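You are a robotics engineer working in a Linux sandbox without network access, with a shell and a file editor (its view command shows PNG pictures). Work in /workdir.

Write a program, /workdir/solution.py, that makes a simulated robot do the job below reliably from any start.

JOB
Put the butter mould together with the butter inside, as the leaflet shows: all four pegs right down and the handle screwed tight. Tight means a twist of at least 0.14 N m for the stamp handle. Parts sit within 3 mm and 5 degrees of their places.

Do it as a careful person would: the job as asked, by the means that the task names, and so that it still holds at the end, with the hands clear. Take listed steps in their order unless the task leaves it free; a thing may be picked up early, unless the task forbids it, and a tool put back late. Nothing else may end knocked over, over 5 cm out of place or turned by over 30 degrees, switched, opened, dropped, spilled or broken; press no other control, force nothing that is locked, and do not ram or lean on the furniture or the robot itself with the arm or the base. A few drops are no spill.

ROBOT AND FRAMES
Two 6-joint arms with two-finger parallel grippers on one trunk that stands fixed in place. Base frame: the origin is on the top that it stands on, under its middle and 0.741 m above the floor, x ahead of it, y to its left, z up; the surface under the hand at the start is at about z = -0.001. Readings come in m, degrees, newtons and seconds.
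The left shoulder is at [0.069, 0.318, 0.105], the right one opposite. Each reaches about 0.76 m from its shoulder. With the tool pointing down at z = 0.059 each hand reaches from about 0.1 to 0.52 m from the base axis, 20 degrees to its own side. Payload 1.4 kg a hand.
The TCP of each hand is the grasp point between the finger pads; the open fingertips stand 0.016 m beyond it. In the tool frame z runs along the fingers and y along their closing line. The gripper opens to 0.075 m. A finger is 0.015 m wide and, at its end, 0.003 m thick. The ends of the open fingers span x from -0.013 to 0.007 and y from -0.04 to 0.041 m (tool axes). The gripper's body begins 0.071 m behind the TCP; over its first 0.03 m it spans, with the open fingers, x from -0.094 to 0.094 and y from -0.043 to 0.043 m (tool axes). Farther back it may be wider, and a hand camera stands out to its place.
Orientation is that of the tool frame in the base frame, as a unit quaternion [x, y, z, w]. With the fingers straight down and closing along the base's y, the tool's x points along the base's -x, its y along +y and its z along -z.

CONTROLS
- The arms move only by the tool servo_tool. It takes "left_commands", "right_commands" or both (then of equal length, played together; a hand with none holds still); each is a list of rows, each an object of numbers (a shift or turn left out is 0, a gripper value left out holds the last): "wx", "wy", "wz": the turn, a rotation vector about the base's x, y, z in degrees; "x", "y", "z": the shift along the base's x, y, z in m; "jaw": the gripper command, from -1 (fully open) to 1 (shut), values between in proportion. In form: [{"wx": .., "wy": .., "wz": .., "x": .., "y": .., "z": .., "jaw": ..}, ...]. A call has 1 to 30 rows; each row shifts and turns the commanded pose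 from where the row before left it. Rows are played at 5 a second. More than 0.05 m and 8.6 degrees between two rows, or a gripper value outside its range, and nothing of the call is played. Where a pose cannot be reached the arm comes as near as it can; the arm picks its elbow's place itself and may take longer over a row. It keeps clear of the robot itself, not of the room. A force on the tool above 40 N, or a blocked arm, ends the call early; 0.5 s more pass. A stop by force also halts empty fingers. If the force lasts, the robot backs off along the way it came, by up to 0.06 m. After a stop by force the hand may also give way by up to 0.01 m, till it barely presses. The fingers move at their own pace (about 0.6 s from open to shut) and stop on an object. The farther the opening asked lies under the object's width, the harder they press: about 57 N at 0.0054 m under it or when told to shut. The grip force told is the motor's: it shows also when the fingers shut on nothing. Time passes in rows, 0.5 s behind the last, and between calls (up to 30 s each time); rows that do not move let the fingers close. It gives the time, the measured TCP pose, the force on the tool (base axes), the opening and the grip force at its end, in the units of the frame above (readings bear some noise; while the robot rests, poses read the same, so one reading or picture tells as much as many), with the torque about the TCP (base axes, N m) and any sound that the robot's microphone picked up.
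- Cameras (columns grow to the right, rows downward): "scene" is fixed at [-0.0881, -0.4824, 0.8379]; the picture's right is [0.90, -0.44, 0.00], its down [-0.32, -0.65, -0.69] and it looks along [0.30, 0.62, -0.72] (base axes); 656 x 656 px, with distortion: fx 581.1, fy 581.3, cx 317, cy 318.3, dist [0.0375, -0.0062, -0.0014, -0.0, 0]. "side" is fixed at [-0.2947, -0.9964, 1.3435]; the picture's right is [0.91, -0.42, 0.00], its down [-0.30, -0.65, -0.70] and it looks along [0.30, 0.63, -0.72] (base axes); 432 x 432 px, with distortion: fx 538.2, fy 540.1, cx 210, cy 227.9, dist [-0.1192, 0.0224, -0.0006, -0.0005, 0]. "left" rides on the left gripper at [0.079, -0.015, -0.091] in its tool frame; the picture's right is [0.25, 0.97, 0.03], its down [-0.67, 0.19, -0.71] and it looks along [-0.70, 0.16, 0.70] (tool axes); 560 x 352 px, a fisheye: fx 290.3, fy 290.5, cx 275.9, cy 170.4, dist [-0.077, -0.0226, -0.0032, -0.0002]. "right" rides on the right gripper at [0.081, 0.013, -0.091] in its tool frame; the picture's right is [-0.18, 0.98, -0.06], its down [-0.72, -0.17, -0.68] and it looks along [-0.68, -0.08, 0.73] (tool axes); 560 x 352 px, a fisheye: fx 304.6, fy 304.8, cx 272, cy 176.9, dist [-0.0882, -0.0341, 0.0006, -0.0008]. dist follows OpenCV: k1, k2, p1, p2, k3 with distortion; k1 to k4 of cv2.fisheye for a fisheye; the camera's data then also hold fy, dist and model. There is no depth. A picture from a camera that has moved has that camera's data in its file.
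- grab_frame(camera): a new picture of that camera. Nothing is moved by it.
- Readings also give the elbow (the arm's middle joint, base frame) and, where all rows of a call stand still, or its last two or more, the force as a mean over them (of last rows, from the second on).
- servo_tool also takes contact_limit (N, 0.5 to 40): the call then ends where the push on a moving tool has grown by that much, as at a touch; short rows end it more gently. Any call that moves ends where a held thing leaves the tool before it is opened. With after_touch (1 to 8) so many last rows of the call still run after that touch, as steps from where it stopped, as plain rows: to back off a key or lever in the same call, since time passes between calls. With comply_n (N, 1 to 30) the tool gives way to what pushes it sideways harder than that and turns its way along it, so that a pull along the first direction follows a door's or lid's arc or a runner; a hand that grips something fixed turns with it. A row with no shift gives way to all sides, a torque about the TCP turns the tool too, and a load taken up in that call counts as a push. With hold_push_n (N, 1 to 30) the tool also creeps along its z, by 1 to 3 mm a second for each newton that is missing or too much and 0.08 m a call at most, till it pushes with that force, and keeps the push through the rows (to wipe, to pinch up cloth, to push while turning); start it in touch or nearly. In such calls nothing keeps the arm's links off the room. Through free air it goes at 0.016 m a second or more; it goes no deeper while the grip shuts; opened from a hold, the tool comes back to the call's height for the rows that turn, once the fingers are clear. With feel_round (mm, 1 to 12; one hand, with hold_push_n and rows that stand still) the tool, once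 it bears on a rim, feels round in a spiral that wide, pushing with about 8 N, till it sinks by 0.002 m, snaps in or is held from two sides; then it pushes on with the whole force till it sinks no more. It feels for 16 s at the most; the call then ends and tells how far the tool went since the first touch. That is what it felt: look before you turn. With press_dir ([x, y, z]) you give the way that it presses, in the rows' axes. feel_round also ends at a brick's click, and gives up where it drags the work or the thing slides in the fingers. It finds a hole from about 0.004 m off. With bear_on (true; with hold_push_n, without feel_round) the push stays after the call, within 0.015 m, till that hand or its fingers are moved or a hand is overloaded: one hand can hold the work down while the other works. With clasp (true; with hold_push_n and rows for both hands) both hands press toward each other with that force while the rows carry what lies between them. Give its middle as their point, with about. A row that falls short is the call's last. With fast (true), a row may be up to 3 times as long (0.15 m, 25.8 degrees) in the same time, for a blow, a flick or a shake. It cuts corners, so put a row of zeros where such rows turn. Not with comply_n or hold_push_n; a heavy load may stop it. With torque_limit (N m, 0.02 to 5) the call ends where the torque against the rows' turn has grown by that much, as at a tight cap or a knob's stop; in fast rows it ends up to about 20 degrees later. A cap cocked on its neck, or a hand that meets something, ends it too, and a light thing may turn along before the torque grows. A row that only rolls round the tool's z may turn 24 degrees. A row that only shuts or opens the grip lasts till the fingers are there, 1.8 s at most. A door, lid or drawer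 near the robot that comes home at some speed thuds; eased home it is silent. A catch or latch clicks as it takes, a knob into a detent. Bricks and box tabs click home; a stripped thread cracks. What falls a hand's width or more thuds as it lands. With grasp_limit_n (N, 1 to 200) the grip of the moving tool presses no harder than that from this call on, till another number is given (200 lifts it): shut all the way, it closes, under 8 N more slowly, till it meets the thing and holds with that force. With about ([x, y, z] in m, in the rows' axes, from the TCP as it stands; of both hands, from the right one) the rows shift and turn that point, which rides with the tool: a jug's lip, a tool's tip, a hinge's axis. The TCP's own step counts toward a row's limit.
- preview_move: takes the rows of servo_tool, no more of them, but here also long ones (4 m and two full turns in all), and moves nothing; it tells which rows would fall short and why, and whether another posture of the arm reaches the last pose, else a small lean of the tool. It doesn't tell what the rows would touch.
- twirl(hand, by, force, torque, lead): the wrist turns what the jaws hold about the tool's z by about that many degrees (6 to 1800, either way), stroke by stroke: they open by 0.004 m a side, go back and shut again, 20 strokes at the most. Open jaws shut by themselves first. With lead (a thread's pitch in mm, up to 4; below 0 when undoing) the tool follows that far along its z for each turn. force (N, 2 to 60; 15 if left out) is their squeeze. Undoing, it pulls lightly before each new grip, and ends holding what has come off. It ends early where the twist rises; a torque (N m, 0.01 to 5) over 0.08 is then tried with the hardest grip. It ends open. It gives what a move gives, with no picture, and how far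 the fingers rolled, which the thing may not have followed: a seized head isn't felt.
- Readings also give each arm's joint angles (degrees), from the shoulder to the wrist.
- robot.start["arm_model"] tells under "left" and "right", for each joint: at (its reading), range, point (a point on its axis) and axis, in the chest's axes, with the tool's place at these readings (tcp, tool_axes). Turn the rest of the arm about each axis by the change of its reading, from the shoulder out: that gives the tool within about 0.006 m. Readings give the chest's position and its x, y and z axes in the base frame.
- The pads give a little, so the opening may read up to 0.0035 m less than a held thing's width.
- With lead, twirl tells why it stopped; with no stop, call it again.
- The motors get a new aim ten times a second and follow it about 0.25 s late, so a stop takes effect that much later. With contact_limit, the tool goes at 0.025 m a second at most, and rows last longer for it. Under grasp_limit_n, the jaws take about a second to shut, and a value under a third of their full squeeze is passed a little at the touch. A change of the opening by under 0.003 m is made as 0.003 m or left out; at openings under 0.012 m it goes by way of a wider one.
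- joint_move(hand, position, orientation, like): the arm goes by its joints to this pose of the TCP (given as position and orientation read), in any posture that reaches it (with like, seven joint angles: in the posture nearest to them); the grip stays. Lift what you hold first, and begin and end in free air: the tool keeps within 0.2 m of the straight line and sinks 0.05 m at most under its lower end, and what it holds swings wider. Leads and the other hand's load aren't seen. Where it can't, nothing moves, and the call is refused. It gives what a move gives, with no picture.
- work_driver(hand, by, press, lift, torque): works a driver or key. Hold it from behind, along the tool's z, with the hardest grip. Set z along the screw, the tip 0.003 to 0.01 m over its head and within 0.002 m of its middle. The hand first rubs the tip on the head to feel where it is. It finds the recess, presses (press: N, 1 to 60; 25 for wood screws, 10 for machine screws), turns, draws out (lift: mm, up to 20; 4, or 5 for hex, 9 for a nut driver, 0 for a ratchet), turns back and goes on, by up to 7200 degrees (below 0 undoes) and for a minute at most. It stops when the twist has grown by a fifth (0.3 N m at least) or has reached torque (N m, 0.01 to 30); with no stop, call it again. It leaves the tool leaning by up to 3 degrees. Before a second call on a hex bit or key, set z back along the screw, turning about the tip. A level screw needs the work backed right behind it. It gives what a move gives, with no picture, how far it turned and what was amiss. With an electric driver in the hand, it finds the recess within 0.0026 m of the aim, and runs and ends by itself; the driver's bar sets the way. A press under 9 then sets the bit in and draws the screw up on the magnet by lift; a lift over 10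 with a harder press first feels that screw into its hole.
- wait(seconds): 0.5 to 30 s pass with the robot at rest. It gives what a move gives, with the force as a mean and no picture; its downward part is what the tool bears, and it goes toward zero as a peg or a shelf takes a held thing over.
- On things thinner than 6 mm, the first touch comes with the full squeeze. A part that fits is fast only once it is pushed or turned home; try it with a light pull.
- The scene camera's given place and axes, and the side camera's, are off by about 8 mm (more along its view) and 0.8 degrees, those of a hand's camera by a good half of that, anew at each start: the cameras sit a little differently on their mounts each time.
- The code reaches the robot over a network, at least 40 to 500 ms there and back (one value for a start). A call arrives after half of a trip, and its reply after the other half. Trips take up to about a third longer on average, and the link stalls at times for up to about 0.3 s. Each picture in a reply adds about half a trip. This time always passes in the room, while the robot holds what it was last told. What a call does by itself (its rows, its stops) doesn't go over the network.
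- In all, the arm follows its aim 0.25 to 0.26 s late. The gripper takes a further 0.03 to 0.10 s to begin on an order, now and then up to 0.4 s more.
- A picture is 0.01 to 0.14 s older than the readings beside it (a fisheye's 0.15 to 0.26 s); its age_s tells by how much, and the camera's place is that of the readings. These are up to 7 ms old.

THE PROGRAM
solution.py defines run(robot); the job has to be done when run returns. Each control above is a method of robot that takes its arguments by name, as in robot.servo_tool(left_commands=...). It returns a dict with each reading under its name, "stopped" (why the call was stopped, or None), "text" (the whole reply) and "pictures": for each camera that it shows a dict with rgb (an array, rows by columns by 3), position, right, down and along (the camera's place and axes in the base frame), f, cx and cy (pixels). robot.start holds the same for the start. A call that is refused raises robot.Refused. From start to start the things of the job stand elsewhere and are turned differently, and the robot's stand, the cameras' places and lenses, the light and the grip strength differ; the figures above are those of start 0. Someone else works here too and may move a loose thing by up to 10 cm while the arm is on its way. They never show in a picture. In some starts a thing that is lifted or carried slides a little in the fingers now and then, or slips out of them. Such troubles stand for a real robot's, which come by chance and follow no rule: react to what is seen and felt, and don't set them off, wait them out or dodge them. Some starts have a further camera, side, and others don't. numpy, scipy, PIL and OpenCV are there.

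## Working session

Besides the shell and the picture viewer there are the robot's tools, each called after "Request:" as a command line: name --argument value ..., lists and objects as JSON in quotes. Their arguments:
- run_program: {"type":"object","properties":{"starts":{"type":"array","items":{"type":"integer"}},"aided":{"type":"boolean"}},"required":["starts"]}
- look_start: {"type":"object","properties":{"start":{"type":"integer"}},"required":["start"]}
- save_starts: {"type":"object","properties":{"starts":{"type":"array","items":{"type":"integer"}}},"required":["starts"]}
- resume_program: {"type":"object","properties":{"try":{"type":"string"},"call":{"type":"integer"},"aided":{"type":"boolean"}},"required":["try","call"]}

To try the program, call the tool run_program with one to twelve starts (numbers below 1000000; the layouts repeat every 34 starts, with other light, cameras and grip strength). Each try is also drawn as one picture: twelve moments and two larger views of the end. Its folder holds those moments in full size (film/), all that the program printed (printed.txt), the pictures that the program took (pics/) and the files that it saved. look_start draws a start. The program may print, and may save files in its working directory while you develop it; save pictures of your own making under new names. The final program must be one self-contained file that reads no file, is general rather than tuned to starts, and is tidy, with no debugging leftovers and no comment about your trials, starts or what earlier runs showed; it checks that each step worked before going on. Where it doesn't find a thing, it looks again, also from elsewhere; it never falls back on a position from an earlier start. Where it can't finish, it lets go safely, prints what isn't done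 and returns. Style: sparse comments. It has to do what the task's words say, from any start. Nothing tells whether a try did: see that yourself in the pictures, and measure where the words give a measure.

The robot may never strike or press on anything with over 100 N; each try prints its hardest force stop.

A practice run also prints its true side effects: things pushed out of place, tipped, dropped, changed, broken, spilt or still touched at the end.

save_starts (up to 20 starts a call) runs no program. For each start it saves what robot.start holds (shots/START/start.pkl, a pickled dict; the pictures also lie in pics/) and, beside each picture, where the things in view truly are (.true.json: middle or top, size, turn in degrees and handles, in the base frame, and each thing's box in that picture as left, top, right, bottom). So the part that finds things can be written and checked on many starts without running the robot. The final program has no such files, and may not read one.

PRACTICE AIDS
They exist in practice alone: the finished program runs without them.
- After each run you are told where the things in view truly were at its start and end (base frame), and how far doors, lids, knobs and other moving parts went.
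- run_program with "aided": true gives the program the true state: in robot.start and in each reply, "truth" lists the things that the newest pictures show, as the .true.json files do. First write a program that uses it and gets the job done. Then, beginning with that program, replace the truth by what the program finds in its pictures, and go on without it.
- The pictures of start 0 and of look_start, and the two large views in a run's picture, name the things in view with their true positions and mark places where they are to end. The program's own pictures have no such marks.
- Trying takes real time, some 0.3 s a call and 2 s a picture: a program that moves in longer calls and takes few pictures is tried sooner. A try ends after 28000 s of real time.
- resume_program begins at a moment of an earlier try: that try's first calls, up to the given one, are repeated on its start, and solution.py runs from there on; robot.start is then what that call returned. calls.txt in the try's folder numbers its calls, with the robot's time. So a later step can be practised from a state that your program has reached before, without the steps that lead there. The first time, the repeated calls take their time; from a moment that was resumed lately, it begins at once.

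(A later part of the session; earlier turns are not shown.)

```bash
cd /workdir && cat src/m_job.py
```

```text
# ---------------------------------------------------------------- the job

PARTS = 2 * PLATES + 4 * ("peg",) + ("butter", "stamp", "handle")
PITCH, THREAD = 1.75, 2160  # the stud takes six turns
STRIDE = 6  # degrees between the poses of a stroke
TIGHT = 0.25  # N m beyond the running torque


class Job(Planner):
    def __init__(self, robot):
        super().__init__(robot)
        self.seats, self.tight, self.nudged = [], False, False

    def pick(self, arm, part, grasp):
        """Grips a part. Tells whether it did, which it does not where the part has moved."""
        width = HANDLING[part.kind].width(grasp)

        def tool(up=0.0):
            return lifted(part.world() @ grasp, up)

        def stays(wide, limit):
            before = part.centre()
            match = self.look(arm, part.root(), wide)
            log("part %.2f/%d" % (match.support(part), match.nodes[part].count), error(part))  #DEV
            if match.support(part) < 0.3:
                part.rest(None, part.world())
                raise Lost(part)
            return norm(part.centre() - before) < limit

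        def room(opening, *heights):
            return self.clearance(arm, arm.reach(np.array([tool(up) for up in heights])), opening, [part]).min()

        def roomiest():
            return max(np.minimum(width + np.array([26, 18, 12, 8]), 75), key=lambda w: min(room(w, 4, 15, above), (w - width) / 2))

        self.make_way(arm)
        above = ((apply(part.world(), part.shape.points) - tool()[:3, 3]) @ upward(tool())).max() + 28
        if room(arm.width, above, above + 20) < 12:
            arm.open(roomiest())
        self.travel(arm, arm.reach(tool(above + 20)))
        if not stays(True, 15):
            return False
        arm.line(tool(above))
        if not stays(False, 6):
            return False
        goal, opening = tool(), roomiest()
        arm.open(opening)
        if arm.line(goal):
            arm.settle(goal, (1.2, 0.7, 1.2, 1, 1.5, 1), PAD, goal[:3, :3], 5)
        miss = offset(arm.world(), goal)
        if norm(miss) > 9 or part.kind == "butter" and abs(miss[3::2]).max() > 2.5 + self.daring / 2:
            self.withdraw(arm)
            raise Lost(part.root())
        if part.kind == "butter":
            arm.grip_softly(HANDLING["butter"].size[0])
        else:
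            arm.grip()
        log("gripped %.1f" % arm.width, arm.reply[arm.hand + "_grasp_force"], offset(arm.world(), goal))  #DEV
        if not min(width, 52) - 5 < arm.width < width + 4.5:
            arm.open(max(opening, arm.width + 8))
            self.withdraw(arm)
            raise Lost(part.root())
        spread = IN_HAND * (0.6 if part.kind == "peg" else 1)
        part.rest(arm, twist(offset(arm.world(), goal) * (1, 0, 1, 0, 1, 0)) @ inv(grasp), spread)
        arm.held, arm.grasp, arm.load = part, grasp, HANDLING[part.kind].weight
        return True

    @staticmethod
    def withdraw(arm):
        arm.line(lifted(arm.world(), 42), 5)
        arm.open()

    def fetch(self, seat):
        """Takes up a seat's part, by a grasp that brings it there or to a stopover."""
        part, place, seated = seat.part, seat, seat.entered()
        cost, grasp, arm = self.direct(part, part.world(), seat)
        if cost > 16 and part.root().kind == "peg holder" and from_feet(part.centre()) < 125 and not self.nudged:
            return self.nudge(part.root(), part)
        if cost > 10 or seated:
            choices = {a: self.grasps(a, part, part.world()) for a in self.tuned}
            other = (np.inf,) if seated else self.stopover(part, choices, seat)
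            if other[0] < 1.5 * cost - (6 if seat.fall else 14):
                cost, grasp, arm, place = other
            elif seated or not np.isfinite(cost):
                options = [(c, g, a) for a in choices for g, c in zip(*choices[a]) if seated or edgewise(g)]
                cost, grasp, arm = min(options, key=lambda option: option[0], default=(np.inf, None, None))
        if not np.isfinite(cost):
            self.daring += 4
            raise Trouble(f"no hand can take the {seat.kind}")
        log("PLAN", part.kind, arm.hand, "tilt %.0f cost %.1f" % (np.arctan2(-grasp[2, 0], -grasp[2, 2]) / RAD, cost), "direct" if place is seat else place.T[:3, 3])  #DEV
        if self.pick(arm, part, grasp):
            seat.via, seat.blocked = place, []
            if not seated:
                arm.line(pose(Z * (HANDLING[part.kind].draw + 15)) @ arm.world(), 4, False)

    def nudge(self, tray, part):
        """Slides a tray by a little, since a part in it stands too close to the robot for the hands."""
        def room(shift):
            corners = apply(tray.T, tray.shape.outposts) + shift
            free = np.minimum(self.distance(corners, self.family(tray), table=False), STAND.distance(corners))
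            return from_feet(part.centre() + shift) + 5 * min(free.min() - 4, 0)

        shift = max(ring(36, 0), key=room)
        place = Seat(tray.kind, None, pose(shift) @ tray.T, part=tray)
        options = [(c, g, a) for a in self.tuned for g, c in zip(*self.grasps(a, tray, tray.T))]
        _, grasp, arm = min(options, key=lambda option: option[0], default=(0, None, None))
        log("NUDGE", shift, _, arm and arm.hand)  #DEV
        self.nudged = not arm or self.pick(arm, tray, grasp)
        if arm and arm.held:
            arm.line(pose(shift + 2 * Z) @ arm.world(), 4, False)
            self.release(arm, place, 62)

    def hand_over(self, giver, seat):
        """A plate that was picked up by its edges is held out, and the other hand takes it by its faces."""
        posture, grasp = self.meeting(giver, seat)
        log("MEET", posture, inv(giver.held.T)[:3, 3], grasp[:3, 3])  #DEV
        self.make_way(giver)
        self.travel(giver, posture)
        giver.relax()
        self.look(giver, None)
        if self.pick(self.other(giver), giver.held, grasp):
            giver.let_go()
            giver.open()
            giver.line(giver.world() @ pose(-Z * 45))
            self.park(giver)

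    def feel_board(self, arm, seat):
        """Sets the held part down on the board for a moment, since the pictures tell its height too roughly."""
        for _ in range(2):
            arm.step(arm.dip(seat.part.T[:3, 3], max(seat.miss()[2] + 3.5, 1)))
        arm.relax()
        self.look(arm, seat.root)
        lowest = apply(seat.part.world(), seat.part.shape.points)[:, 2].min() - seat.T[2, 3]
        seat.bias[2] = np.clip(lowest, -1.5, 3.5) + 1
        log("felt", lowest.round(1), seat.miss(), error(seat.part, seat))  #DEV

    def approach(self, arm, seat):
        """Brings the held part up to its seat. Tells whether it did, which it does not where the seat has moved."""
        def before(aside):
            return seat.tool(seat.way * (seat.rim + 7) + aside * seat.outward)

        hover = before(12)
        top = max([apply(t.world(), t.shape.points)[:, 2].max() for t in self.family(seat.root)], default=0)
        self.make_way(arm)
        self.travel(arm, arm.reach(pose(Z * max(top + 20 - apply(hover, arm.cargo())[:, 2].min(), 20)) @ hover))
        self.look(arm, seat.root, True)
        if norm(offset(hover, before(12))[:3]) > 5:
            return False
        arm.line(pose(3 * (1 - seat.way[2]) * Z) @ before(3))
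        return True

    def enter(self, arm, seat):
        """Brings the held part a little way into its seat. Tells whether it is in."""
        part, way = seat.part, seat.way
        if way[2]:
            self.look(arm, seat.root)
        else:
            self.feel_board(arm, seat)
        dips, drift = part.kind not in PLATES, np.zeros(3)
        for _ in range(7):
            trial = seat.likeliest()
            for last in (False, True):
                tip, start = part.T[:3, 3], seat.tool(way * (seat.rim + 3) + trial)
                if dips:
                    start = arm.place(arm.solve(seat.tool(way * (seat.rim - 0.5) + trial - drift)) + arm.dip(tip, -3.5))
                arm.settle(start, np.multiply(seat.aim, 1 if last else 2), tip, seat.frame()[:3, :3], 8 if last else 3)
                if not last:
                    self.look(arm, seat.root)
                log("settled", seat.miss(), trial if last else error(part, seat))  #DEV
            for _ in range(2):
                if dips:
                    arm.step(arm.dip(tip, seat.out() - seat.rim + (10 if seat.fall else 6)))
                else:
                    arm.push(seat.tool(way * (seat.rim - 6) + trial), 12, 1 if way[2] else 4)
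                if seat.entered() or seat.out() > seat.rim - 1:
                    break
            strayed = seat.aside() - trial
            drift = (drift + 0.5 * strayed * (abs(strayed) > 0.5)).clip(-1.5, 1.5)
            self.look(arm, seat.root)
            log("pecked", seat.miss(), strayed, arm.reply[arm.hand + "_force"], error(part, seat))  #DEV
            snagged = seat.snagged()
            if seat.entered() and not snagged:
                return True
            seat.blocked = [] if snagged else seat.blocked + [trial + strayed, seat.aside()]
            arm.line(seat.tool(way * (seat.rim + 5 + 8 * snagged)), 3, False)
            if snagged:
                return False
        raise Trouble(f"the {part.kind} does not go into its place")

    def put(self, arm, seat):
        """Takes the held part to its seat and lets go."""
        part, way = seat.part, seat.way
        opening = max(HANDLING[part.kind].size[0], arm.width) + 9
        if not (seat.base and seat.entered()):
            if not self.approach(arm, seat) or seat.base and not self.enter(arm, seat):
                return
        if seat.fall:
            heights = np.arange(22, seat.fall + 6, 2)
            room = self.clearance(arm, arm.solve(np.array([seat.tool(Z * h) for h in heights])), opening)
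            part.rest(arm, part.T, IN_HAND * (0.08, 0.08, 0.08, 0.08, 1, 0.08))  # the walls hide too much of it
            ahead = 1.2 * np.sign(seat.sight()[0])  # it lands a little nearer than it looks
            if not self.hover(arm, seat, X * ahead + Z * heights[np.minimum(room, 3).argmax()]):
                part.rest(arm, part.T, 2 * IN_HAND)
                arm.line(seat.tool(Z * (seat.rim + 13)), 3, False)
                return
        elif way[2]:
            for pull in (0, 2, 4, 6):
                if pull:
                    arm.line(seat.tool(seat.outward * pull + Z * (seat.out() + 2)), 3, False)
                arm.push(seat.tool(seat.outward * pull - seat.beyond * way), 9, 1 + (pull > 0))
                log("pushed", seat.miss())  #DEV
                if seat.out() < 2.5 or not seat.outward.any():
                    break
        else:
            seat.bias[1] += seat.aside()[1] - seat.aside()[1].clip(-0.6, 0.6)  # or it would drag a side along
            arm.push(seat.tool(-0.2 * Z - seat.beyond * way, 0.8 * np.cross(Z, way)), 8, 4)
            log("pushed", seat.miss())  #DEV
        self.release(arm, seat, opening)

    def hover(self, arm, seat, shift):
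        """Centres the held part over its seat. Tells whether it hangs free."""
        arm.line(seat.tool(shift), 3, False)
        for _ in range(4):
            self.look(arm, seat.root, not seat.fall)
            log("hover", seat.miss(), error(seat.part, seat))  #DEV
            if seat.snagged():
                return False
            before = arm.q
            arm.settle(seat.tool(shift), seat.aim, apply(seat.part.T, 15 * Z), seat.frame()[:3, :3], 5)
            if abs(arm.q - before).max() < 0.5:
                break
        log("hovered", seat.miss())  #DEV
        return True

    def release(self, arm, seat, opening):
        part, way = seat.part, seat.way
        sinks = seat.fall or way[2] and seat.entered() and part.kind != "peg"
        arm.relax()
        out = 0 if sinks else seat.out()
        felt = pose((seat.aside() + seat.bias) * (1, 1, 0) + way * out * (out > 1.5)) @ seat.T
        arm.let_go()
        part.rest(seat.base, pose(way * out * (out > 5)) @ seat.T, seat.spread)
        part.T = felt
        arm.open(opening)
        self.withdraw(arm)
        if seat.base:
            self.inspect(seat, arm)

    def inspect(self, seat, arm=None):
        """Notes whether the part is seen to sit right. If not, it gets a second and a third look from elsewhere."""
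        part, spread = seat.part, np.maximum(seat.spread, (1.5, 1.5, 1.5, 1.5, 1.5, 0))
        supports = []
        for again in (not arm, True, True):
            if again:
                arm = self.face(part.centre(), 200) or arm or self.tuned[0]
            match = self.look(arm, self.board, True, {part: spread})
            if part.kind in PLATES or seat.out() > 3:
                self.refit(match, part, seat.drifts() if part.kind in PLATES else [seat.T], spread, 0.72, 0.12)
            supports.append(match.support(part))
            seen = np.mean(supports) > (0.62 if seat.fall else 0.56)
            seat.filled = seen and (abs(seat.miss()) < seat.allowed).all()
            log("RESULT", part.kind, seat.filled, "%.2f/%d" % (match.support(part), match.nodes[part].count), seat.miss(), error(part, seat))  #DEV
            if seat.filled:
                return
        if not seen:
            part.rest(None, part.world())
            self.seek(part)

    def deliver(self, arm, seat):
        """Takes the held part to where it is bound, or to a place on the table if its grasp does not allow that."""
        def turned(place):
            return place and self.carry(arm, part, inv(part.T)[None], np.zeros(1), place)[2]

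        part = arm.held
        for T in (part.T, inv(arm.grasp)):
            if turned(seat.via) is None:
                part.rest(arm, T, part.spread if T is part.T else IN_HAND / 100)
                seat.via = self.stopover(part, {arm: (inv(T)[None], np.zeros(1))}, seat)[3]
        if not seat.via:
            raise Trouble(f"the {part.kind} cannot be put anywhere")
        part.rest(arm, part.T @ inv(turned(seat.via)), part.spread)
        self.put(arm, seat.via)

    def fill(self, seat):
        """Takes the next step toward filling a seat. Tells whether it is filled."""
        arm = next((a for a in self.arms if a.held), None)
        checkpoint(self, "held" if arm else seat.kind)  #DEV
        if not arm:
            if not seat.filled:
                self.fetch(seat)
        elif seat.entered():
            self.put(arm, seat)
        elif arm.blind > 1:
            self.set_aside(arm)
            self.unhand(arm)
            raise Lost(seat.part)
        elif edgewise(arm.grasp):
            self.hand_over(arm, seat)
        else:
            self.deliver(arm, seat)
        return seat.filled

    def insist(self, step, seat):
        """Repeats a step until it has worked, finding again what gets lost on the way."""
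        lost, troubles = None, []
        for _ in range(20):
            try:
                if lost and lost is seat.part and norm(seat.miss()[:2]) < 25:
                    lost.rest(seat.base, seat.T, seat.spread)
                    self.inspect(seat)
                elif lost:
                    self.seek(lost)
                lost = None
                if step(seat):
                    return
            except Lost as trouble:
                lost = None if isinstance(trouble.thing.parent, Arm) else trouble.thing
                log("LOST", trouble.thing.kind)  #DEV
            except Trouble as trouble:
                log("TROUBLE", trouble)  #DEV
                troubles.append(trouble)
                if len(troubles) == 4:
                    raise
        raise Trouble(f"the {seat.kind} does not stay in its place")

    def arc(self, handle, stroke, lead=0.0):
        """Tool poses round the handle's ball, over the middle of the mould."""
        height = handle.world()[2, 3] + 33
        return np.array([pose(apply(self.board.T, Z * (height - lead * k * STRIDE / 360))) @ grasp
                         for k, grasp in enumerate(stroke)])

    def come_to(self, handle):
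        """Puts open fingers round the handle. Gives the arm and the grasps through which it can turn."""
        options = []
        for arm, tilt in itertools.product(self.tuned, (0, -4, -8, -14)):
            ahead = self.board.centre() - FOOT[arm.hand]
            grasps = [turn(Z * (heading(ahead) + a)) @ turn(Y * tilt) @ pose(6 * Z, DOWN) for a in range(102, -103, -STRIDE)]
            able = self.strains(arm, handle, self.arc(handle, grasps), [0 * Z, -10 * Z], 48) < 2
            for good, run in itertools.groupby(zip(grasps, able), lambda item: item[1]):
                stroke = [grasp for grasp, _ in run]
                if good and len(stroke) > 5:
                    options.append((len(stroke) - norm(ahead) / 30 + tilt / 3, arm, stroke))
        if not options:
            raise Trouble("no hand can turn the handle")
        _, arm, stroke = max(options, key=lambda option: option[0])
        middle = [stroke[len(stroke) // 2]]
        log("STROKE", arm.hand, len(stroke), round(angle(-Z, stroke[0][:3, 2])))  #DEV
        self.make_way(arm)
        self.travel(arm, arm.reach(pose(Z * 45) @ self.arc(handle, middle)[0]))
        self.look(arm, self.board, True)
        arm.open(48)
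        arm.line(self.arc(handle, middle)[0])
        return arm, stroke

    def take_handle(self, arm, handle, grasp, force):
        if self.look(arm, self.board, True).support(handle) < 0.4:
            raise Trouble("the handle is off its stud")
        arm.settle(self.arc(handle, [grasp])[0], (1, 1, 1.5, 1.5, 1.5, 5), tries=4)
        arm.grip(force)
        if abs(arm.width - 32.5) > 4:
            arm.open(48)
            raise Trouble("the handle is not between the fingers")

    def screw(self, seat):
        """Turns the handle down in strokes, the last ones slowly, until it is tight."""
        handle, rolled, running = seat.part, 0, [0.07]
        handle.spread = (0.5, 0.5, 5, 1, 1, 0)
        arm, stroke = self.come_to(handle)
        span = STRIDE * (len(stroke) - 1)
        for _ in range(2 * THREAD // span):
            now = abs(arm.solve(self.arc(handle, stroke))[:, 5] - arm.q[5]).argmin()
            arm.follow(arm.reach(self.arc(handle, stroke[now::-1])), 35)
            force, pace = (40, 9) if rolled + span > THREAD - 100 or seat.out() < -7.5 else (18, 35)
            self.take_handle(arm, handle, stroke[0], force)
            turning = arm.follow(arm.reach(self.arc(handle, stroke, PITCH)), pace, False, torque_limit=0.12)
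            rolled += span
            log("stroke", pace, turning, arm.torque, seat.out().round(1), seat.base.T[:3, 3], error(handle))  #DEV
            if turning and arm.torque < np.median(running) + 0.12:
                running.append(arm.torque)
            elif self.tighten(arm, np.median(running) + TIGHT) and seat.out() < -5:
                arm.relax()
                arm.open(48)
                self.withdraw(arm)
                return True
            arm.open(48)
        raise Trouble("the handle does not get tight")

    @staticmethod
    def tighten(arm, torque):
        """Leads the last joint ever farther while the others keep the hand over the stud. Tells whether it held."""
        start, urge = arm.world(), np.zeros(6)
        for _ in range(16):
            if arm.torque > torque:
                return True
            rolled = offset(start, arm.world())[5]
            arm.follow([arm.solve(start @ turn(Z * (rolled + 1)))], 6, False, urge)
            urge[5] -= 0.5 * (offset(start, arm.world())[5] < rolled + 0.8 and urge[5] > -3)
            log("tighten", arm.torque, offset(start, arm.world()), urge[5])  #DEV
        return False

    def straighten(self, seat):
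        """Tightening may leave the stamp askew. It is then lifted by the handle and set down in the middle."""
        stamp, handle = seat.part, self.seats[-1].part
        self.inspect(seat)
        if seat.filled and norm(seat.miss()[:2]) < 1.5 and abs(seat.miss()[5]) < 2.8:
            return True
        arm, stroke = self.come_to(handle)
        self.take_handle(arm, handle, stroke[len(stroke) // 2], 40)
        T = inv(arm.world()) @ stamp.world()
        stamp.rest(arm, pose(-Y * T[1, 3]) @ T, 1.5 * IN_HAND)
        arm.held, arm.load = stamp, HANDLING["stamp"].weight
        with contextlib.suppress(Lost):
            self.hover(arm, seat, 3 * Z)
            arm.step(arm.dip(stamp.T[:3, 3], seat.out()))
        self.release(arm, seat, 48)
        return False

    def review(self, count):
        """How far each part is off its place, by some views of the mould."""
        misses = []
        for _ in range(count):
            arm = self.face(self.board.centre() + Z * 45, 215) or self.tuned[0]
            match = self.look(arm, self.board, True, {s.part: (0.5, 0.5, 2, 1, 1, 0) for s in self.seats[4:8]})
            for seat in self.seats[:4] * (len(self.seats) <= 4):
                self.refit(match, seat.part, seat.drifts(), seat.spread, 0.72, 0.15)
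            misses.append([seat.miss() for seat in self.seats])
            log("CREEP", np.array(misses[-1])[:4, 0], *[error(s.part, s)[5:].split("]")[0].split()[:2] for s in self.seats[:4]])  #DEV
        return np.median(misses, 0)

    def close_up(self, _):
        """The frame creeps in its play. Where it stands out, the end piece is pushed home again."""
        count, limit = (3, 1.9) if self.tight else (1, 2.4)
        misses = self.review(count)
        for beyond in (1.5, 1.5, 3, 3):
            proud, k = max((max(misses[[0, 1, k], :3] @ self.seats[k].way), k) for k in range(2, min(len(misses), 4)))
            if proud < limit:
                break
            end = self.seats[k]
            end.filled, end.beyond, end.bias = False, beyond, 0.6 * Z
            with contextlib.suppress(Trouble):
                self.insist(self.fill, end)
            misses = self.review(count)
        for seat, miss in zip(self.seats[:8], misses):
            seat.filled = norm(miss[:3]) < 3 and norm(miss[3:5]) < 5
        return True

    def assemble(self, *seats):
        """Fills some seats of one kind."""
        for k, seat in enumerate(seats):
            if resumed(self, seat):  #DEV
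                continue  #DEV
            if len(self.seats) in (3, 4, 8) and not seat.part:
                self.insist(self.close_up, self.seats[2])
            if seat.kind == "end piece":
                seat.rim += max(side.miss()[:3] @ seat.way for side in self.seats[:2])
            seat.part, self.daring = seat.part or self.allot(seats[k:]), 0
            self.seats.append(seat)
            self.insist(self.fill, seat)
        return seats

    def work(self):
        """The leaflet's steps in their order."""
        self.survey()
        board = self.board
        sides = self.assemble(*[Seat("long side", board, pose((0, s * 36.7, 20))) for s in SIGNS])
        ends = self.assemble(*[Seat("end piece", board, flat(s * 61, 0, 20, 90), s * X) for s in SIGNS])
        self.assemble(*[Seat("peg", side.part, pose((s * 75.6, 0, 14))) for s in SIGNS for side in sides])
        self.assemble(Seat("butter", board, pose(Z * 30)))
        stamp, = self.assemble(Seat("stamp", board, pose(Z * 74)))
        handle, = self.assemble(Seat("handle", stamp.part, pose(Z * 26.5)))
        checkpoint(self, "screw")  #DEV
        self.insist(self.screw, handle)
        self.tight = True
        self.insist(self.straighten, stamp)
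        self.insist(self.close_up, ends[0])

    def stand_back(self):
        """Sets down what is still held and takes the hands clear."""
        for arm in sorted(self.arms, key=lambda a: not a.held):
            with contextlib.suppress(Trouble, self.robot.Refused):
                if arm.held and not any(seat.part is arm.held and seat.entered() for seat in self.seats):
                    self.set_aside(arm)
            with contextlib.suppress(Trouble, self.robot.Refused):
                self.unhand(arm)
                self.park(arm)

    def unhand(self, arm):
        arm.let_go()
        if arm.width < 70:
            arm.open(arm.width + 9)
            self.withdraw(arm)

    def set_aside(self, arm):
        """Lowers the held part, as it hangs, on to a free spot of the table."""
        for spot in self.free_spots(arm.held):
            tool = flat(*spot, heading(spot - FOOT[arm.hand]) - arm.q[0]) @ pose(R=arm.world()[:3, :3])
            tool[2, 3] = 1 - apply(tool, arm.cargo())[:, 2].min()
            if np.isfinite(self.strains(arm, arm.held, tool[None], [0 * Z, 20 * Z], arm.width + 9)[0]):
                self.travel(arm, arm.reach(pose(Z * 40) @ tool))
                arm.line(tool)
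                return

    def undone(self):
        missing = list(PARTS)
        for seat in self.seats:
            if seat.filled:
                missing.remove(seat.kind)
        return [f"{kind} not in its place" for kind in missing] + ["handle not tight"] * (not self.tight)


def run(robot):
    job = Job(robot)
    try:
        job.work()
    except (Trouble, robot.Refused) as trouble:
        print(f"Giving up: {trouble}.")
        log(traceback.format_exc())  #DEV
    job.stand_back()
    print(f"Not done: {', '.join(job.undone())}." if job.undone() else "The mould is together and the handle is tight.")
```

```bash
cd /workdir && cat src/z_dev.py x13.py dev.py sm.sh dv.sh ed.py
```

```text
# ================================================================ development only
import pickle, time, traceback
np.set_printoptions(precision=1, suppress=True, linewidth=200)
D = type("D", (), dict(pics=[], matches=[], calls=0, clock=0, truth=None, moves=[], out=None, states={}, forces=[], scene=None))


def log(*a):
    D.out = D.out or open("dev.txt", "w")
    print(f"[{D.calls} {D.clock:.0f}s p{len(D.pics) - 1} m{len(D.matches) - 1}]", *a, file=D.out, flush=True)


class Spy:
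    def __init__(s, robot):
        s.r, s.start, s.Refused = robot, robot.start, robot.Refused

    def __getattr__(s, name):
        def f(**k):
            r = getattr(s.r, name)(**k)
            D.calls += 1
            D.clock = r.get("clock", D.clock)
            if name == "grab_frame":
                D.truth = r.get("truth")
                d = dict(r["pictures"][k["camera"]], truth=D.truth, camera=k["camera"])
                r["pictures"][k["camera"]]["index"] = len(D.pics)
                D.pics.append(dict(d, rgb=cv2.imencode(".jpg", np.asarray(d["rgb"]), [1, 97, cv2.IMWRITE_JPEG_SAMPLING_FACTOR, cv2.IMWRITE_JPEG_SAMPLING_FACTOR_444])[1]))
            else:
                D.forces.append((D.calls, r.get("left_force"), r.get("right_force"), r.get("left_torque"), r.get("right_torque")))
                odd = [l for l in r["text"].splitlines() if not l.startswith(("clock", "left_", "right_", "chest", "left joints", "right joints", "stops so far"))]
                if odd or r.get("stopped"):
                    log("SAYS", name, odd, r.get("stopped"))
            return r
        return f


_view, _match, _follow, _step = View.__init__, Match.__init__, Arm.follow, Arm.step


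def view_init(s, data, arms, arm=None):
    _view(s, data, arms, arm)
    s.index = data.get("index")
    if s.index is not None:
        D.pics[s.index]["arms"] = [(a.read, a.way, a.width, a.q) for a in arms]


def match_init(s, view, things, spreads, doubt, reaches, guesses=()):
    things = list(things)
    _match(s, view, things, spreads, doubt, reaches, guesses)
    D.matches.append(dict(pic=view.index, mount=view.mount(), tool=view.slack @ view.unslacked(), width=getattr(view, "width", None), doubt=doubt, reaches=reaches, slack=s.slack.T,
                          things=[(t.kind, things.index(t.parent) if t.parent in things else -1 if t.parent is None else -2, s.nodes[t].parent.prior @ s.nodes[t].T, s.pose(t), t in spreads, spreads.get(t), s.nodes[t].support, s.nodes[t].count) for t in things]))


def follow(s, path, *a, **k):
    q = s.q
    ok = _follow(s, path, *a, **k)
    D.moves.append(("follow", s.hand, D.calls, q, np.array(path), s.q, s.angles(s.command), s.reply[s.hand + "_force"], a, k))
    return ok


def step(s, change, *a, **k):
    q = s.q
    ok = _step(s, change, *a, **k)
    D.moves.append(("step", s.hand, D.calls, q, change, s.q, s.angles(s.command), s.reply[s.hand + "_force"], a, k))
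    return ok


View.__init__, Match.__init__, Arm.follow, Arm.step = view_init, match_init, follow, step


def checkpoint(job, tag):
    idx = lambda p: -1 if p is None else job.things.index(p) if isinstance(p, Thing) else p.hand
    D.states[D.calls] = dict(arms=[{k: getattr(a, k) for k in ("errors", "slack", "way", "doubt", "load", "mount", "command", "grip_width", "grasp", "shy", "parking")} for a in job.arms],
                             tuned=[a.hand for a in job.tuned], walls=job.walls, things=[(t.kind, t.T, idx(t.parent), {k: v for k, v in vars(t).items() if k not in ("kind", "T", "parent", "shape")}) for t in job.things])
    log("CHECKPOINT", tag)


def restore(job, S):
    for a, d in zip(job.arms, S["arms"]):
        vars(a).update(d)
        a.note(a.reply)
    job.walls = S["walls"]
    job.tuned = [a for a in job.arms if a.hand in S["tuned"]]
    job.things = [Thing(k, T) for k, T, *_ in S["things"]]
    for t, (_, _, p, more) in zip(job.things, S["things"]):
        vars(t).update(more)
        t.parent = None if p == -1 else job.arms[HANDS.index(p)] if p in HANDS else job.things[p]
        if p in HANDS:
            t.parent.held = t
    job.board = next(t for t in job.things if t.kind == "board")


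def resumed(job, seat):
    if not RESUME or getattr(D, "live", 0):
        return False
    for t in job.things:
        if t.kind == seat.kind and t.parent is seat.base and norm((t.T - seat.T)[:3, 3]) < 25:
            seat.part, seat.filled = t, True
            job.seats.append(seat)
            return True
    D.live = 1
    seat.part = next((a.held for a in job.arms if a.held), None)


NAMES = {'board': 'mould board', 'rack': 'slotted holder', 'butter': 'butter block', 'stamp': 'butter stamp', 'handle': 'stamp handle', 'tile': 'butter tile', 'jar': 'stoneware jar'}


def error(thing, seat=None):
    """truth minus estimate; with a seat, in the board's frame"""
    def near(t):
        c = [(np.array(u["centre"]) * 1000, u) for u in D.truth or [] if u["name"] == NAMES.get(t.kind, t.kind)]
        return min(c, key=lambda p: norm(p[0] - t.centre())) if c else (None, None)
    D.z = next((u["foot_top_z"][0] * 1000 for u in D.truth or [] if u["name"] == "mould board"), getattr(D, "z", 0))
    p, u = near(thing)
    if p is None:
        return ""
    if seat and seat.base and near(seat.root)[0] is not None:
        b, v = near(seat.root)
        yaw = v["yaw"] + 180 * round((heading(seat.root.T[:, 0]) - v["yaw"]) / 180)
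        p = apply(inv(flat(*b[:2], D.z, yaw)), p)
        return "true %s t%d err %s" % (p, u["tilt"], p - apply(inv(seat.root.T), thing.centre()))
    return "err %s" % (p - Z * D.z - thing.centre())


def verdict(robot):
    T = robot.grab_frame(camera="scene").get("truth")
    if not T:
        return
    b = next(u for u in T if u["name"] == "mould board")
    B = flat(b["centre"][0] * 1000, b["centre"][1] * 1000, b["foot_top_z"][0] * 1000, b["yaw"])
    goal = {"long side": (0, 36.7, 52, 0), "end piece": (61, 0, 52, 90), "peg": (75.6, 36.7, 68, None), "butter block": (0, 0, 52, 0), "butter stamp": (0, 0, 90, 0), "stamp handle": (0, 0, 116, None)}
    out = []
    for u in T:
        if u["name"] in goal:
            g = goal[u["name"]]
            out.append("%s %.1f/%d" % (u["name"].split()[-1], norm(abs(apply(inv(B), np.array(u["centre"]) * 1000)) - g[:3]), max(u["tilt"], 0 if g[3] is None else abs((u["yaw"] - b["yaw"] - g[3] + 90) % 180 - 90))))
    log("VERDICT", ", ".join(out))


_run = run


def run(robot):
    t0 = time.process_time()
    try:
        robot = Spy(robot)
        if RESUME:
            D.calls, S = pickle.loads(RESUME)
            Job.survey = lambda job: restore(job, S)
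        (experiment or _run)(robot)
        verdict(robot)
    except Exception:
        log(traceback.format_exc())
        print("CRASH", traceback.format_exc()[-300:])
    finally:
        log("END cpu %.0f" % (time.process_time() - t0))
        pickle.dump(dict(pics=D.pics, matches=D.matches, moves=D.moves, states=D.states, forces=D.forces), open("log.pkl", "wb"))


RESUME = experiment = None


def experiment(robot):
    rng = np.random.default_rng(int(abs(robot.start["left_position"][0] * 1e5 + robot.start["right_position"][1] * 1e6)) + SEED)
    plan = dict(zip(rng.choice(PICKS, DROPS, replace=False).tolist(), rng.uniform(0.1, 1.1, DROPS).round(2).tolist()))
    log("INJECT", plan)
    _travel, _play, _servo, state = Job.travel, Arm.play, Arm.servo, {}

    def travel(job, arm, *a, **k):
        if arm.held and len(job.seats) - 1 in plan:
            state["at"] = plan.pop(len(job.seats) - 1)
        return _travel(job, arm, *a, **k)

    def play(arm, joints, **k):
        if "at" in state:
            joints, state["open"] = joints[:max(int(state.pop("at") * len(joints)), 3)], True
        return _play(arm, joints, **k)

    def servo(arm, rows, **k):
        if state.pop("open", 0):
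            log("DROP", arm.held.kind, arm.held.centre())
            rows[-min(2, len(rows))]["jaw"] = max(1 - (arm.width + 12) / 37.5, -1)
        return _servo(arm, rows, **k)
    Job.travel, Arm.play, Arm.servo = travel, play, servo
    _run(robot)


SEED, DROPS, PICKS = 1, 4, [0, 8, 9, 10]
import pickle,sys,os,glob,json
exec(open('/workdir/src/a_geom.py').read())
from mont import mont
np.set_printoptions(precision=2,suppress=True,linewidth=170)
def rays(pic,uv):
    K=np.array([[pic.scale[0],0,pic.middle[0]],[0,pic.scale[1],pic.middle[1]],[0,0,1]])
    uv=np.asarray(uv,float).reshape(-1,1,2)
    p=(cv2.fisheye.undistortPoints(uv,K,pic.dist) if pic.fisheye else cv2.undistortPoints(uv,K,pic.dist))[:,0]
    return unit(np.c_[p,np.ones(len(p))])
def rectify(pic,T,xr,yr,res):
    "T: plane pose in camera"
    xs=np.arange(xr[0],xr[1],res);ys=np.arange(yr[1],yr[0],-res)
    G=np.stack([*np.meshgrid(xs,ys),np.zeros((len(ys),len(xs)))],-1)
    uv,ok=pic.project(apply(T,G))
    return cv2.remap(pic.rgb,uv.astype(np.float32),None,cv2.INTER_CUBIC)
def ticks(im,xr,yr,res,step=5):
    im=im.copy()
    for x in range(int(np.ceil(xr[0]/step))*step,int(xr[1]),step):
        for y in range(int(np.ceil(yr[0]/step))*step,int(yr[1]),step):
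            u,v=int(round((x-xr[0])/res)),int(round((yr[1]-y)/res))
            cv2.circle(im,(u,v),1,(0,255,255) if x%(2*step)==0 and y%(2*step)==0 else (0,90,255),-1)
            if x%(2*step)==0: cv2.putText(im,str(x),(u-8,10),0,.35,(255,255,255))
            if y%(2*step)==0: cv2.putText(im,str(y),(0,v+4),0,.35,(255,255,255))
    return im
def readT(r,h): return pose(np.array(r[h+'_position'])*1000,Rotation.from_quat(r[h+'_orientation']).as_matrix())
exec(open('/workdir/src/c_fit.py').read())
def draw(pic,nodes,scale=2,step=3):
    im=cv2.resize(pic.rgb,None,fx=scale,fy=scale,interpolation=cv2.INTER_CUBIC)
    for n in nodes:
        if n.shape:
            P,_,o,_=trace(pic,n,nodes,step)
            for (u,v),k in zip(pic.project(P)[0],o):
                cv2.circle(im,(int(((u+.5)*scale-.5)*16),int(((v+.5)*scale-.5)*16)),10,(0,0,255) if not n.traced else (255,0,255) if k else (0,255,255),-1,cv2.LINE_AA,4)
    return im
def load(run): return pickle.load(open(f'runs/{run}/log.pkl','rb'))[0]
def tpose(e,name,i=0):
    t=[t for t in e['truth'] if t['name']==name][i]
    return flat(t['centre'][0]*1000,t['centre'][1]*1000,t['foot_top_z'][0]*1000,t['yaw'])
import scipy.sparse as sp, scipy.sparse.linalg as spl
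_S=Shape.__init__
def _init(self,solids,marks=()):
    _S(self,solids,marks);self.allp=np.vstack([self.points,*marks])
Shape.__init__=_init
def pfit(scenes,build,par,sig,reaches=(5,3,3,3),verbose=True):
    """scenes: (picture,nodes); node.name selects the shape from build(par). Shared Node objects share poses. 'bias' px: shift of edges toward the dark side"""
    par0=dict(par);keys=[k for k in par if sig.get(k,3)>0]
    free=[]
    for _,ns in scenes:
        free+=[n for n in ns if n.spread is not None and not any(n is m for m in free)]
    col={id(n):len(keys)+1+6*i for i,n in enumerate(free)};N=len(keys)+1+6*len(free)
    for reach in reaches:
        S=build(par);dS={}
        for k in keys:
            S2=build({**par,k:par[k]+.01})
            for nm in S: dS.setdefault(nm,[]).append((S2[nm].allp-S[nm].allp)/.01)
        dS={k:np.array(v) for k,v in dS.items()}
        idx={nm:norm(S[nm].ends[:,:,None]-S[nm].allp).argmin(-1) for nm in S}
        Js=[];PL=[];W=[]
        for pic,ns in scenes:
            for n in ns:
                if getattr(n,'name',None) in S: n.shape=S[n.name]
            for n in ns:
                if not(n.shape and n.traced): continue
                P,Nn,o,e=trace(pic,n,ns)
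                if len(P)<2: continue
                pl,w=find_edges(pic,P,Nn,reach);pull=Nn*(pic.f/norm(P))[:,None]
                J=np.zeros((len(P),N),np.float32)
                v=pic.sample(pic.smooth,unit(P)[:,None]+np.array([-2,2.])[:,None]*Nn[:,None]/pic.f)[0].mean(-1)
                J[:,len(keys)]=(v[:,0]-v[:,1])/(v[:,0]+v[:,1]+10)
                for a in n.chain():
                    if a.spread is not None:
                        T=a.seen();c=col[id(a)];J[:,c:c+3]=pull@T[:3,:3];J[:,c+3:c+6]=np.cross(P-T[:3,3],pull)@T[:3,:3]*RAD
                if getattr(n,'name',None) in S and keys:
                    T=n.seen();Pl=apply(inv(T),P);a,b=n.shape.ends[e,0],n.shape.ends[e,1];t=(norm(Pl-a)/norm(b-a))[:,None]
                    ii=idx[n.name][e];D=dS[n.name][:,ii[:,0]]*(1-t)+dS[n.name][:,ii[:,1]]*t
                    J[:,:len(keys)]=np.einsum('kni,ni->nk',D,pull@T[:3,:3])
                Js.append(sp.csr_matrix(J));PL.append(pl);W.append(w*np.where(o,1,.6)[:,None])
        J=sp.vstack(Js).astype(float);PL=np.vstack(PL);W=np.vstack(W)
        st=np.r_[[sig.get(k,3) for k in keys],sig.get('bias',1),np.concatenate([n.spread for n in free])]**-2.
        home=np.r_[[par0[k]-par[k] for k in keys],0,np.concatenate([offset(n.T,n.prior) for n in free])]
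        d=np.zeros(N)
        for width in np.geomspace(reach/2,max(reach/6,.6),6):
            miss=PL-(J@d)[:,None];sh=W*np.exp(-.5*(miss/width)**2);sh/=sh.sum(1,keepdims=True)+.15
            tr=sh.sum(1)/(1+width**2);aim=(sh*PL).sum(1)/(sh.sum(1)+1e-9)
            H=(J.T@J.multiply(tr[:,None])).toarray()+np.diag(st);d=np.linalg.solve(H,J.T@(tr*aim)+st*home)
        for i,k in enumerate(keys): par[k]+=d[i]
        for n in free: n.T=n.T@twist(d[col[id(n)]:col[id(n)]+6])
        if verbose: print('reach',reach,'n',len(aim),'share %.2f rms %.2f bias %.2f'%(sh.sum(1).mean(),np.sqrt((tr*(aim-J@d)**2).sum()/tr.sum()),d[len(keys)]))
    err=np.sqrt(np.diag(np.linalg.inv(H)))
    if verbose: print(', '.join(f'{k}={par[k]:.2f}({err[i]:.2f})' for i,k in enumerate(keys)))
    return par
def named(name,*a,**k):
    n=Node(*a,**k);n.name=name;return n
exec(open('/workdir/src/b_shapes.py').read())
BOARD=SHAPES["board"]
def gripper0(tool,w,traced=False):
    return [Node(tool,pose(),PALM,traced=False)]+[Node(tool,pose(Y*s*w/2),FINGERS[s],traced=traced,margin=0 if traced else 1.5) for s in(-1,1)]
def mount(L,h):
    E=[e for e in L if e['tag']=='jaw' and e['cam']==h]
    A=[inv(Picture(e['pic']).pose)@readT(e['r'],h) for e in L if e['cam']==h]
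    T=A[0]@twist(np.median([offset(A[0],a) for a in A],0))
    t=Node(None,T,spread=(4,.25));sc=[(Picture(e['pic']),[t]+gripper0(t,e['r'][h+'_width']*1000,True)) for e in E]
    fit(*sc[-1],reaches=(30,20,10,5));pfit(sc,lambda p:{},{},{'bias':.01},verbose=False)
    return T,t.T
exec(open('/workdir/src/d_kin.py').read())
def canon(j,h):
    m=1 if h=='left' else -1
    return np.array([-m*j[0],j[1],j[3]-90,j[4]-90,m*(j[5]-90),m*j[6]])
NAMES={'mould board':'board','slotted holder':'rack','butter block':'butter','butter stamp':'stamp','stamp handle':'handle','butter tile':'tile','stoneware jar':'jar'}
def shot(s): return pickle.load(open(f'/workdir/shots/{s}/start.pkl','rb'))
from lay import truth
def true_things(tr):
    out=[]
    for t in tr:
        n=NAMES.get(t['name'],t['name'])
        if n not in SHAPES: continue
        T=flat(t['centre'][0]*1000,t['centre'][1]*1000,t['foot_top_z'][0]*1000,t['yaw'])
        if n=='handle' and t['tilt']>45: T=flat(*np.array(t['centre'])*1000,t['yaw'])@turn(X*85)@pose(-Z*25.5)
        out.append((n,T,t['tilt']))
    return out
for f in ('e_arm','g_scene','h_search'): exec(open(f'/workdir/src/{f}.py').read())
class Fake:
    def __init__(s,start): s.start=start
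class Run:
    def __init__(s,name):
        s.dir=glob.glob(f'/workdir/runs/{name}')[0];s.__dict__.update(pickle.load(open(s.dir+'/log.pkl','rb')))
    def pic(s,i):
        d=s.pics[i];return Picture(dict(d,rgb=cv2.imdecode(d['rgb'],1)))
    def nodes(s,k,after=True):
        m=s.matches[k];tool=Node(None,inv(m['mount']));w=Node(Node(tool,m['slack'] if after else pose()),inv(m['tool']));ns=[]
        for kind,p,T0,T1,tr,sp,su,ct in m['things']: ns.append(named(kind,None,T1 if after else T0,SHAPES[kind],traced=tr))
        for n,t in zip(ns,m['things']): n.parent=w if t[1]==-1 else tool if t[1]==-2 else ns[t[1]]
        return s.pic(m['pic']),ns+(gripper(tool,m['width']) if m['width'] is not None else [])
def log(*a): pass
def error(*a): return ""
for f in sorted(glob.glob('/workdir/src/[i-y]_*.py')): exec(open(f).read())
def replay_views(r,s,n=10):
    sc=Lookout(Fake(shot(s)));views=[]
    for i in range(n):
        d=dict(r.pics[i],rgb=cv2.imdecode(r.pics[i]['rgb'],1))
        for a,(read,way,w,q) in zip(sc.arms,d['arms']): a.read,a.way,a.width=read,way,w;a.motors=a.angles(read)
        views.append(View(d,sc.arms,next((a for a in sc.arms if a.hand==d['camera']),None)))
    return sc,views
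def sub(f,a,b):
    f=glob.glob(f'/workdir/src/{f}_*.py')[0];s=open(f).read();assert s.count(a)==1,(f,a,s.count(a));open(f,'w').write(s.replace(a,b))
class FakeView:
    def __init__(s,r,k):
        m=r.matches[k];s.picture=r.pic(m['pic']);s.arm=Arm.__new__(Arm);s.arm.mount=m['mount'];s.slack=pose();s.T=m['tool'];s.width=m['width'];s.paints=None;s.postures=[]
        s.arm.world=lambda:s.slack@s.T
    def mount(s): return s.arm.mount
    def unslacked(s): return s.T
    def eye(s): return s.slack@s.T@s.arm.mount
def rebuild(r,k):
    "view, things (at their fitted poses, with their priors), spreads"
    m=r.matches[k];v=FakeView(r,k);ts=[Thing(t[0],t[2]) for t in m['things']];sp={}
    for t,d in zip(ts,m['things']):
        t.parent=None if d[1]==-1 else v.arm if d[1]==-2 else ts[d[1]]
        if t.parent: t.T=d[3]
        if d[4]: sp[t]=d[5]
    return v,ts,sp
def board_truth(r,p,board):
    b=next(u for u in r.pics[p]['truth'] if u['name']=='mould board')
    yaw=b['yaw']+180*round((heading(board.T[:,0])-b['yaw'])/180)
    return flat(b['centre'][0]*1000,b['centre'][1]*1000,b['foot_top_z'][0]*1000,yaw)
def job_at(r,call):
    "a Job as at the last checkpoint before a call"
    s=int(r.dir.split('start')[-1]);job=Job(Fake(shot(s%34)));S=r.states[max(c for c in r.states if c<=call)]
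    for a,d in zip(job.arms,S["arms"]): vars(a).update(d);a.note(a.reply)
    job.tuned=[a for a in job.arms if a.hand in S["tuned"]];job.things=[Thing(k,T) for k,T,*_ in S["things"]]
    for t,(_,_,p,more) in zip(job.things,S["things"]):
        vars(t).update(more);t.parent=None if p==-1 else job.arms[HANDS.index(p)] if p in HANDS else job.things[p]
        if p in HANDS: t.parent.held=t
    job.board=next(t for t in job.things if t.kind=="board");return job
for d in runs/$1; do echo "== $d"; grep -E "TROUBLE|DROP|LOST|SAYS|NOWAY|MEET|VERDICT|RESULT.*False|TAKEN|NUDGE|Traceback|END" $d/dev.txt | sed -E 's/ +/ /g; s/VERDICT//' | cut -c1-${2:-170} | awk -v n=${3:-14} '{a[NR]=$0} END{for(i=1;i<=NR;i++) if(i<=n||i>NR-2) print a[i]; if(NR>n+2) print "...",NR}'; done
# dv.sh RUN from to [width]
awk -v a=$2 -v b=$3 '{n=substr($1,2)+0; if(n>=a&&n<=b) print}' runs/$1/dev.txt | grep -vE "${5:-  push|CHECKPOINT}|N.\] None" | sed -E 's/ +/ /g; s/\[ /[/g; s/ \]/]/g; s/ [0-9]+s p/ p/' | cut -c1-${4:-200}
import glob
def sub(f,a,b):
    f=glob.glob(f'/workdir/src/{f}_*.py')[0];s=open(f).read();assert s.count(a)==1,(f,a,s.count(a));open(f,'w').write(s.replace(a,b))
def between(f,a,b,new):
    f=glob.glob(f'/workdir/src/{f}_*.py')[0];s=open(f).read();assert s.count(a)==1,(f,a,s.count(a));i=s.index(a);j=s.index(b,i) if b else len(s);open(f,'w').write(s[:i]+new+s[j:])
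```

```bash
cd /workdir && cat build.py && python3 build.py final && wc solution.py && python3 -c "import solution" && grep -n "log(\|DEV\|checkpoint\|error(" solution.py | head
```

```text
"""build.py [final] | [resume RUN CALL] [exp FILE]"""
import sys,glob,pickle
a=sys.argv[1:]
parts=sorted(f for f in glob.glob('/workdir/src/?_*.py'))
if 'final' in a:
    s=''.join(open(f).read() for f in parts if 'z_dev' not in f)
    s=''.join(l for l in s.splitlines(True) if '#DEV' not in l)
else:
    s=''.join(open(f).read() for f in parts)
    if 'resume' in a:
        run,call=a[a.index('resume')+1],int(a[a.index('resume')+2])
        s+=f"RESUME = {pickle.dumps((call,pickle.load(open(f'/workdir/runs/{run}/log.pkl','rb'))['states'][call]))!r}\n"
    if 'exp' in a: s+=open(a[a.index('exp')+1]).read()
compile(s,'solution.py','exec')
open('/workdir/solution.py','w').write(s);print(len(s.splitlines()),'lines')
2087 lines
  2087  13065 103508 solution.py
982:        red, green, blue = np.log(view.picture.smooth + 12).transpose(2, 0, 1)
```

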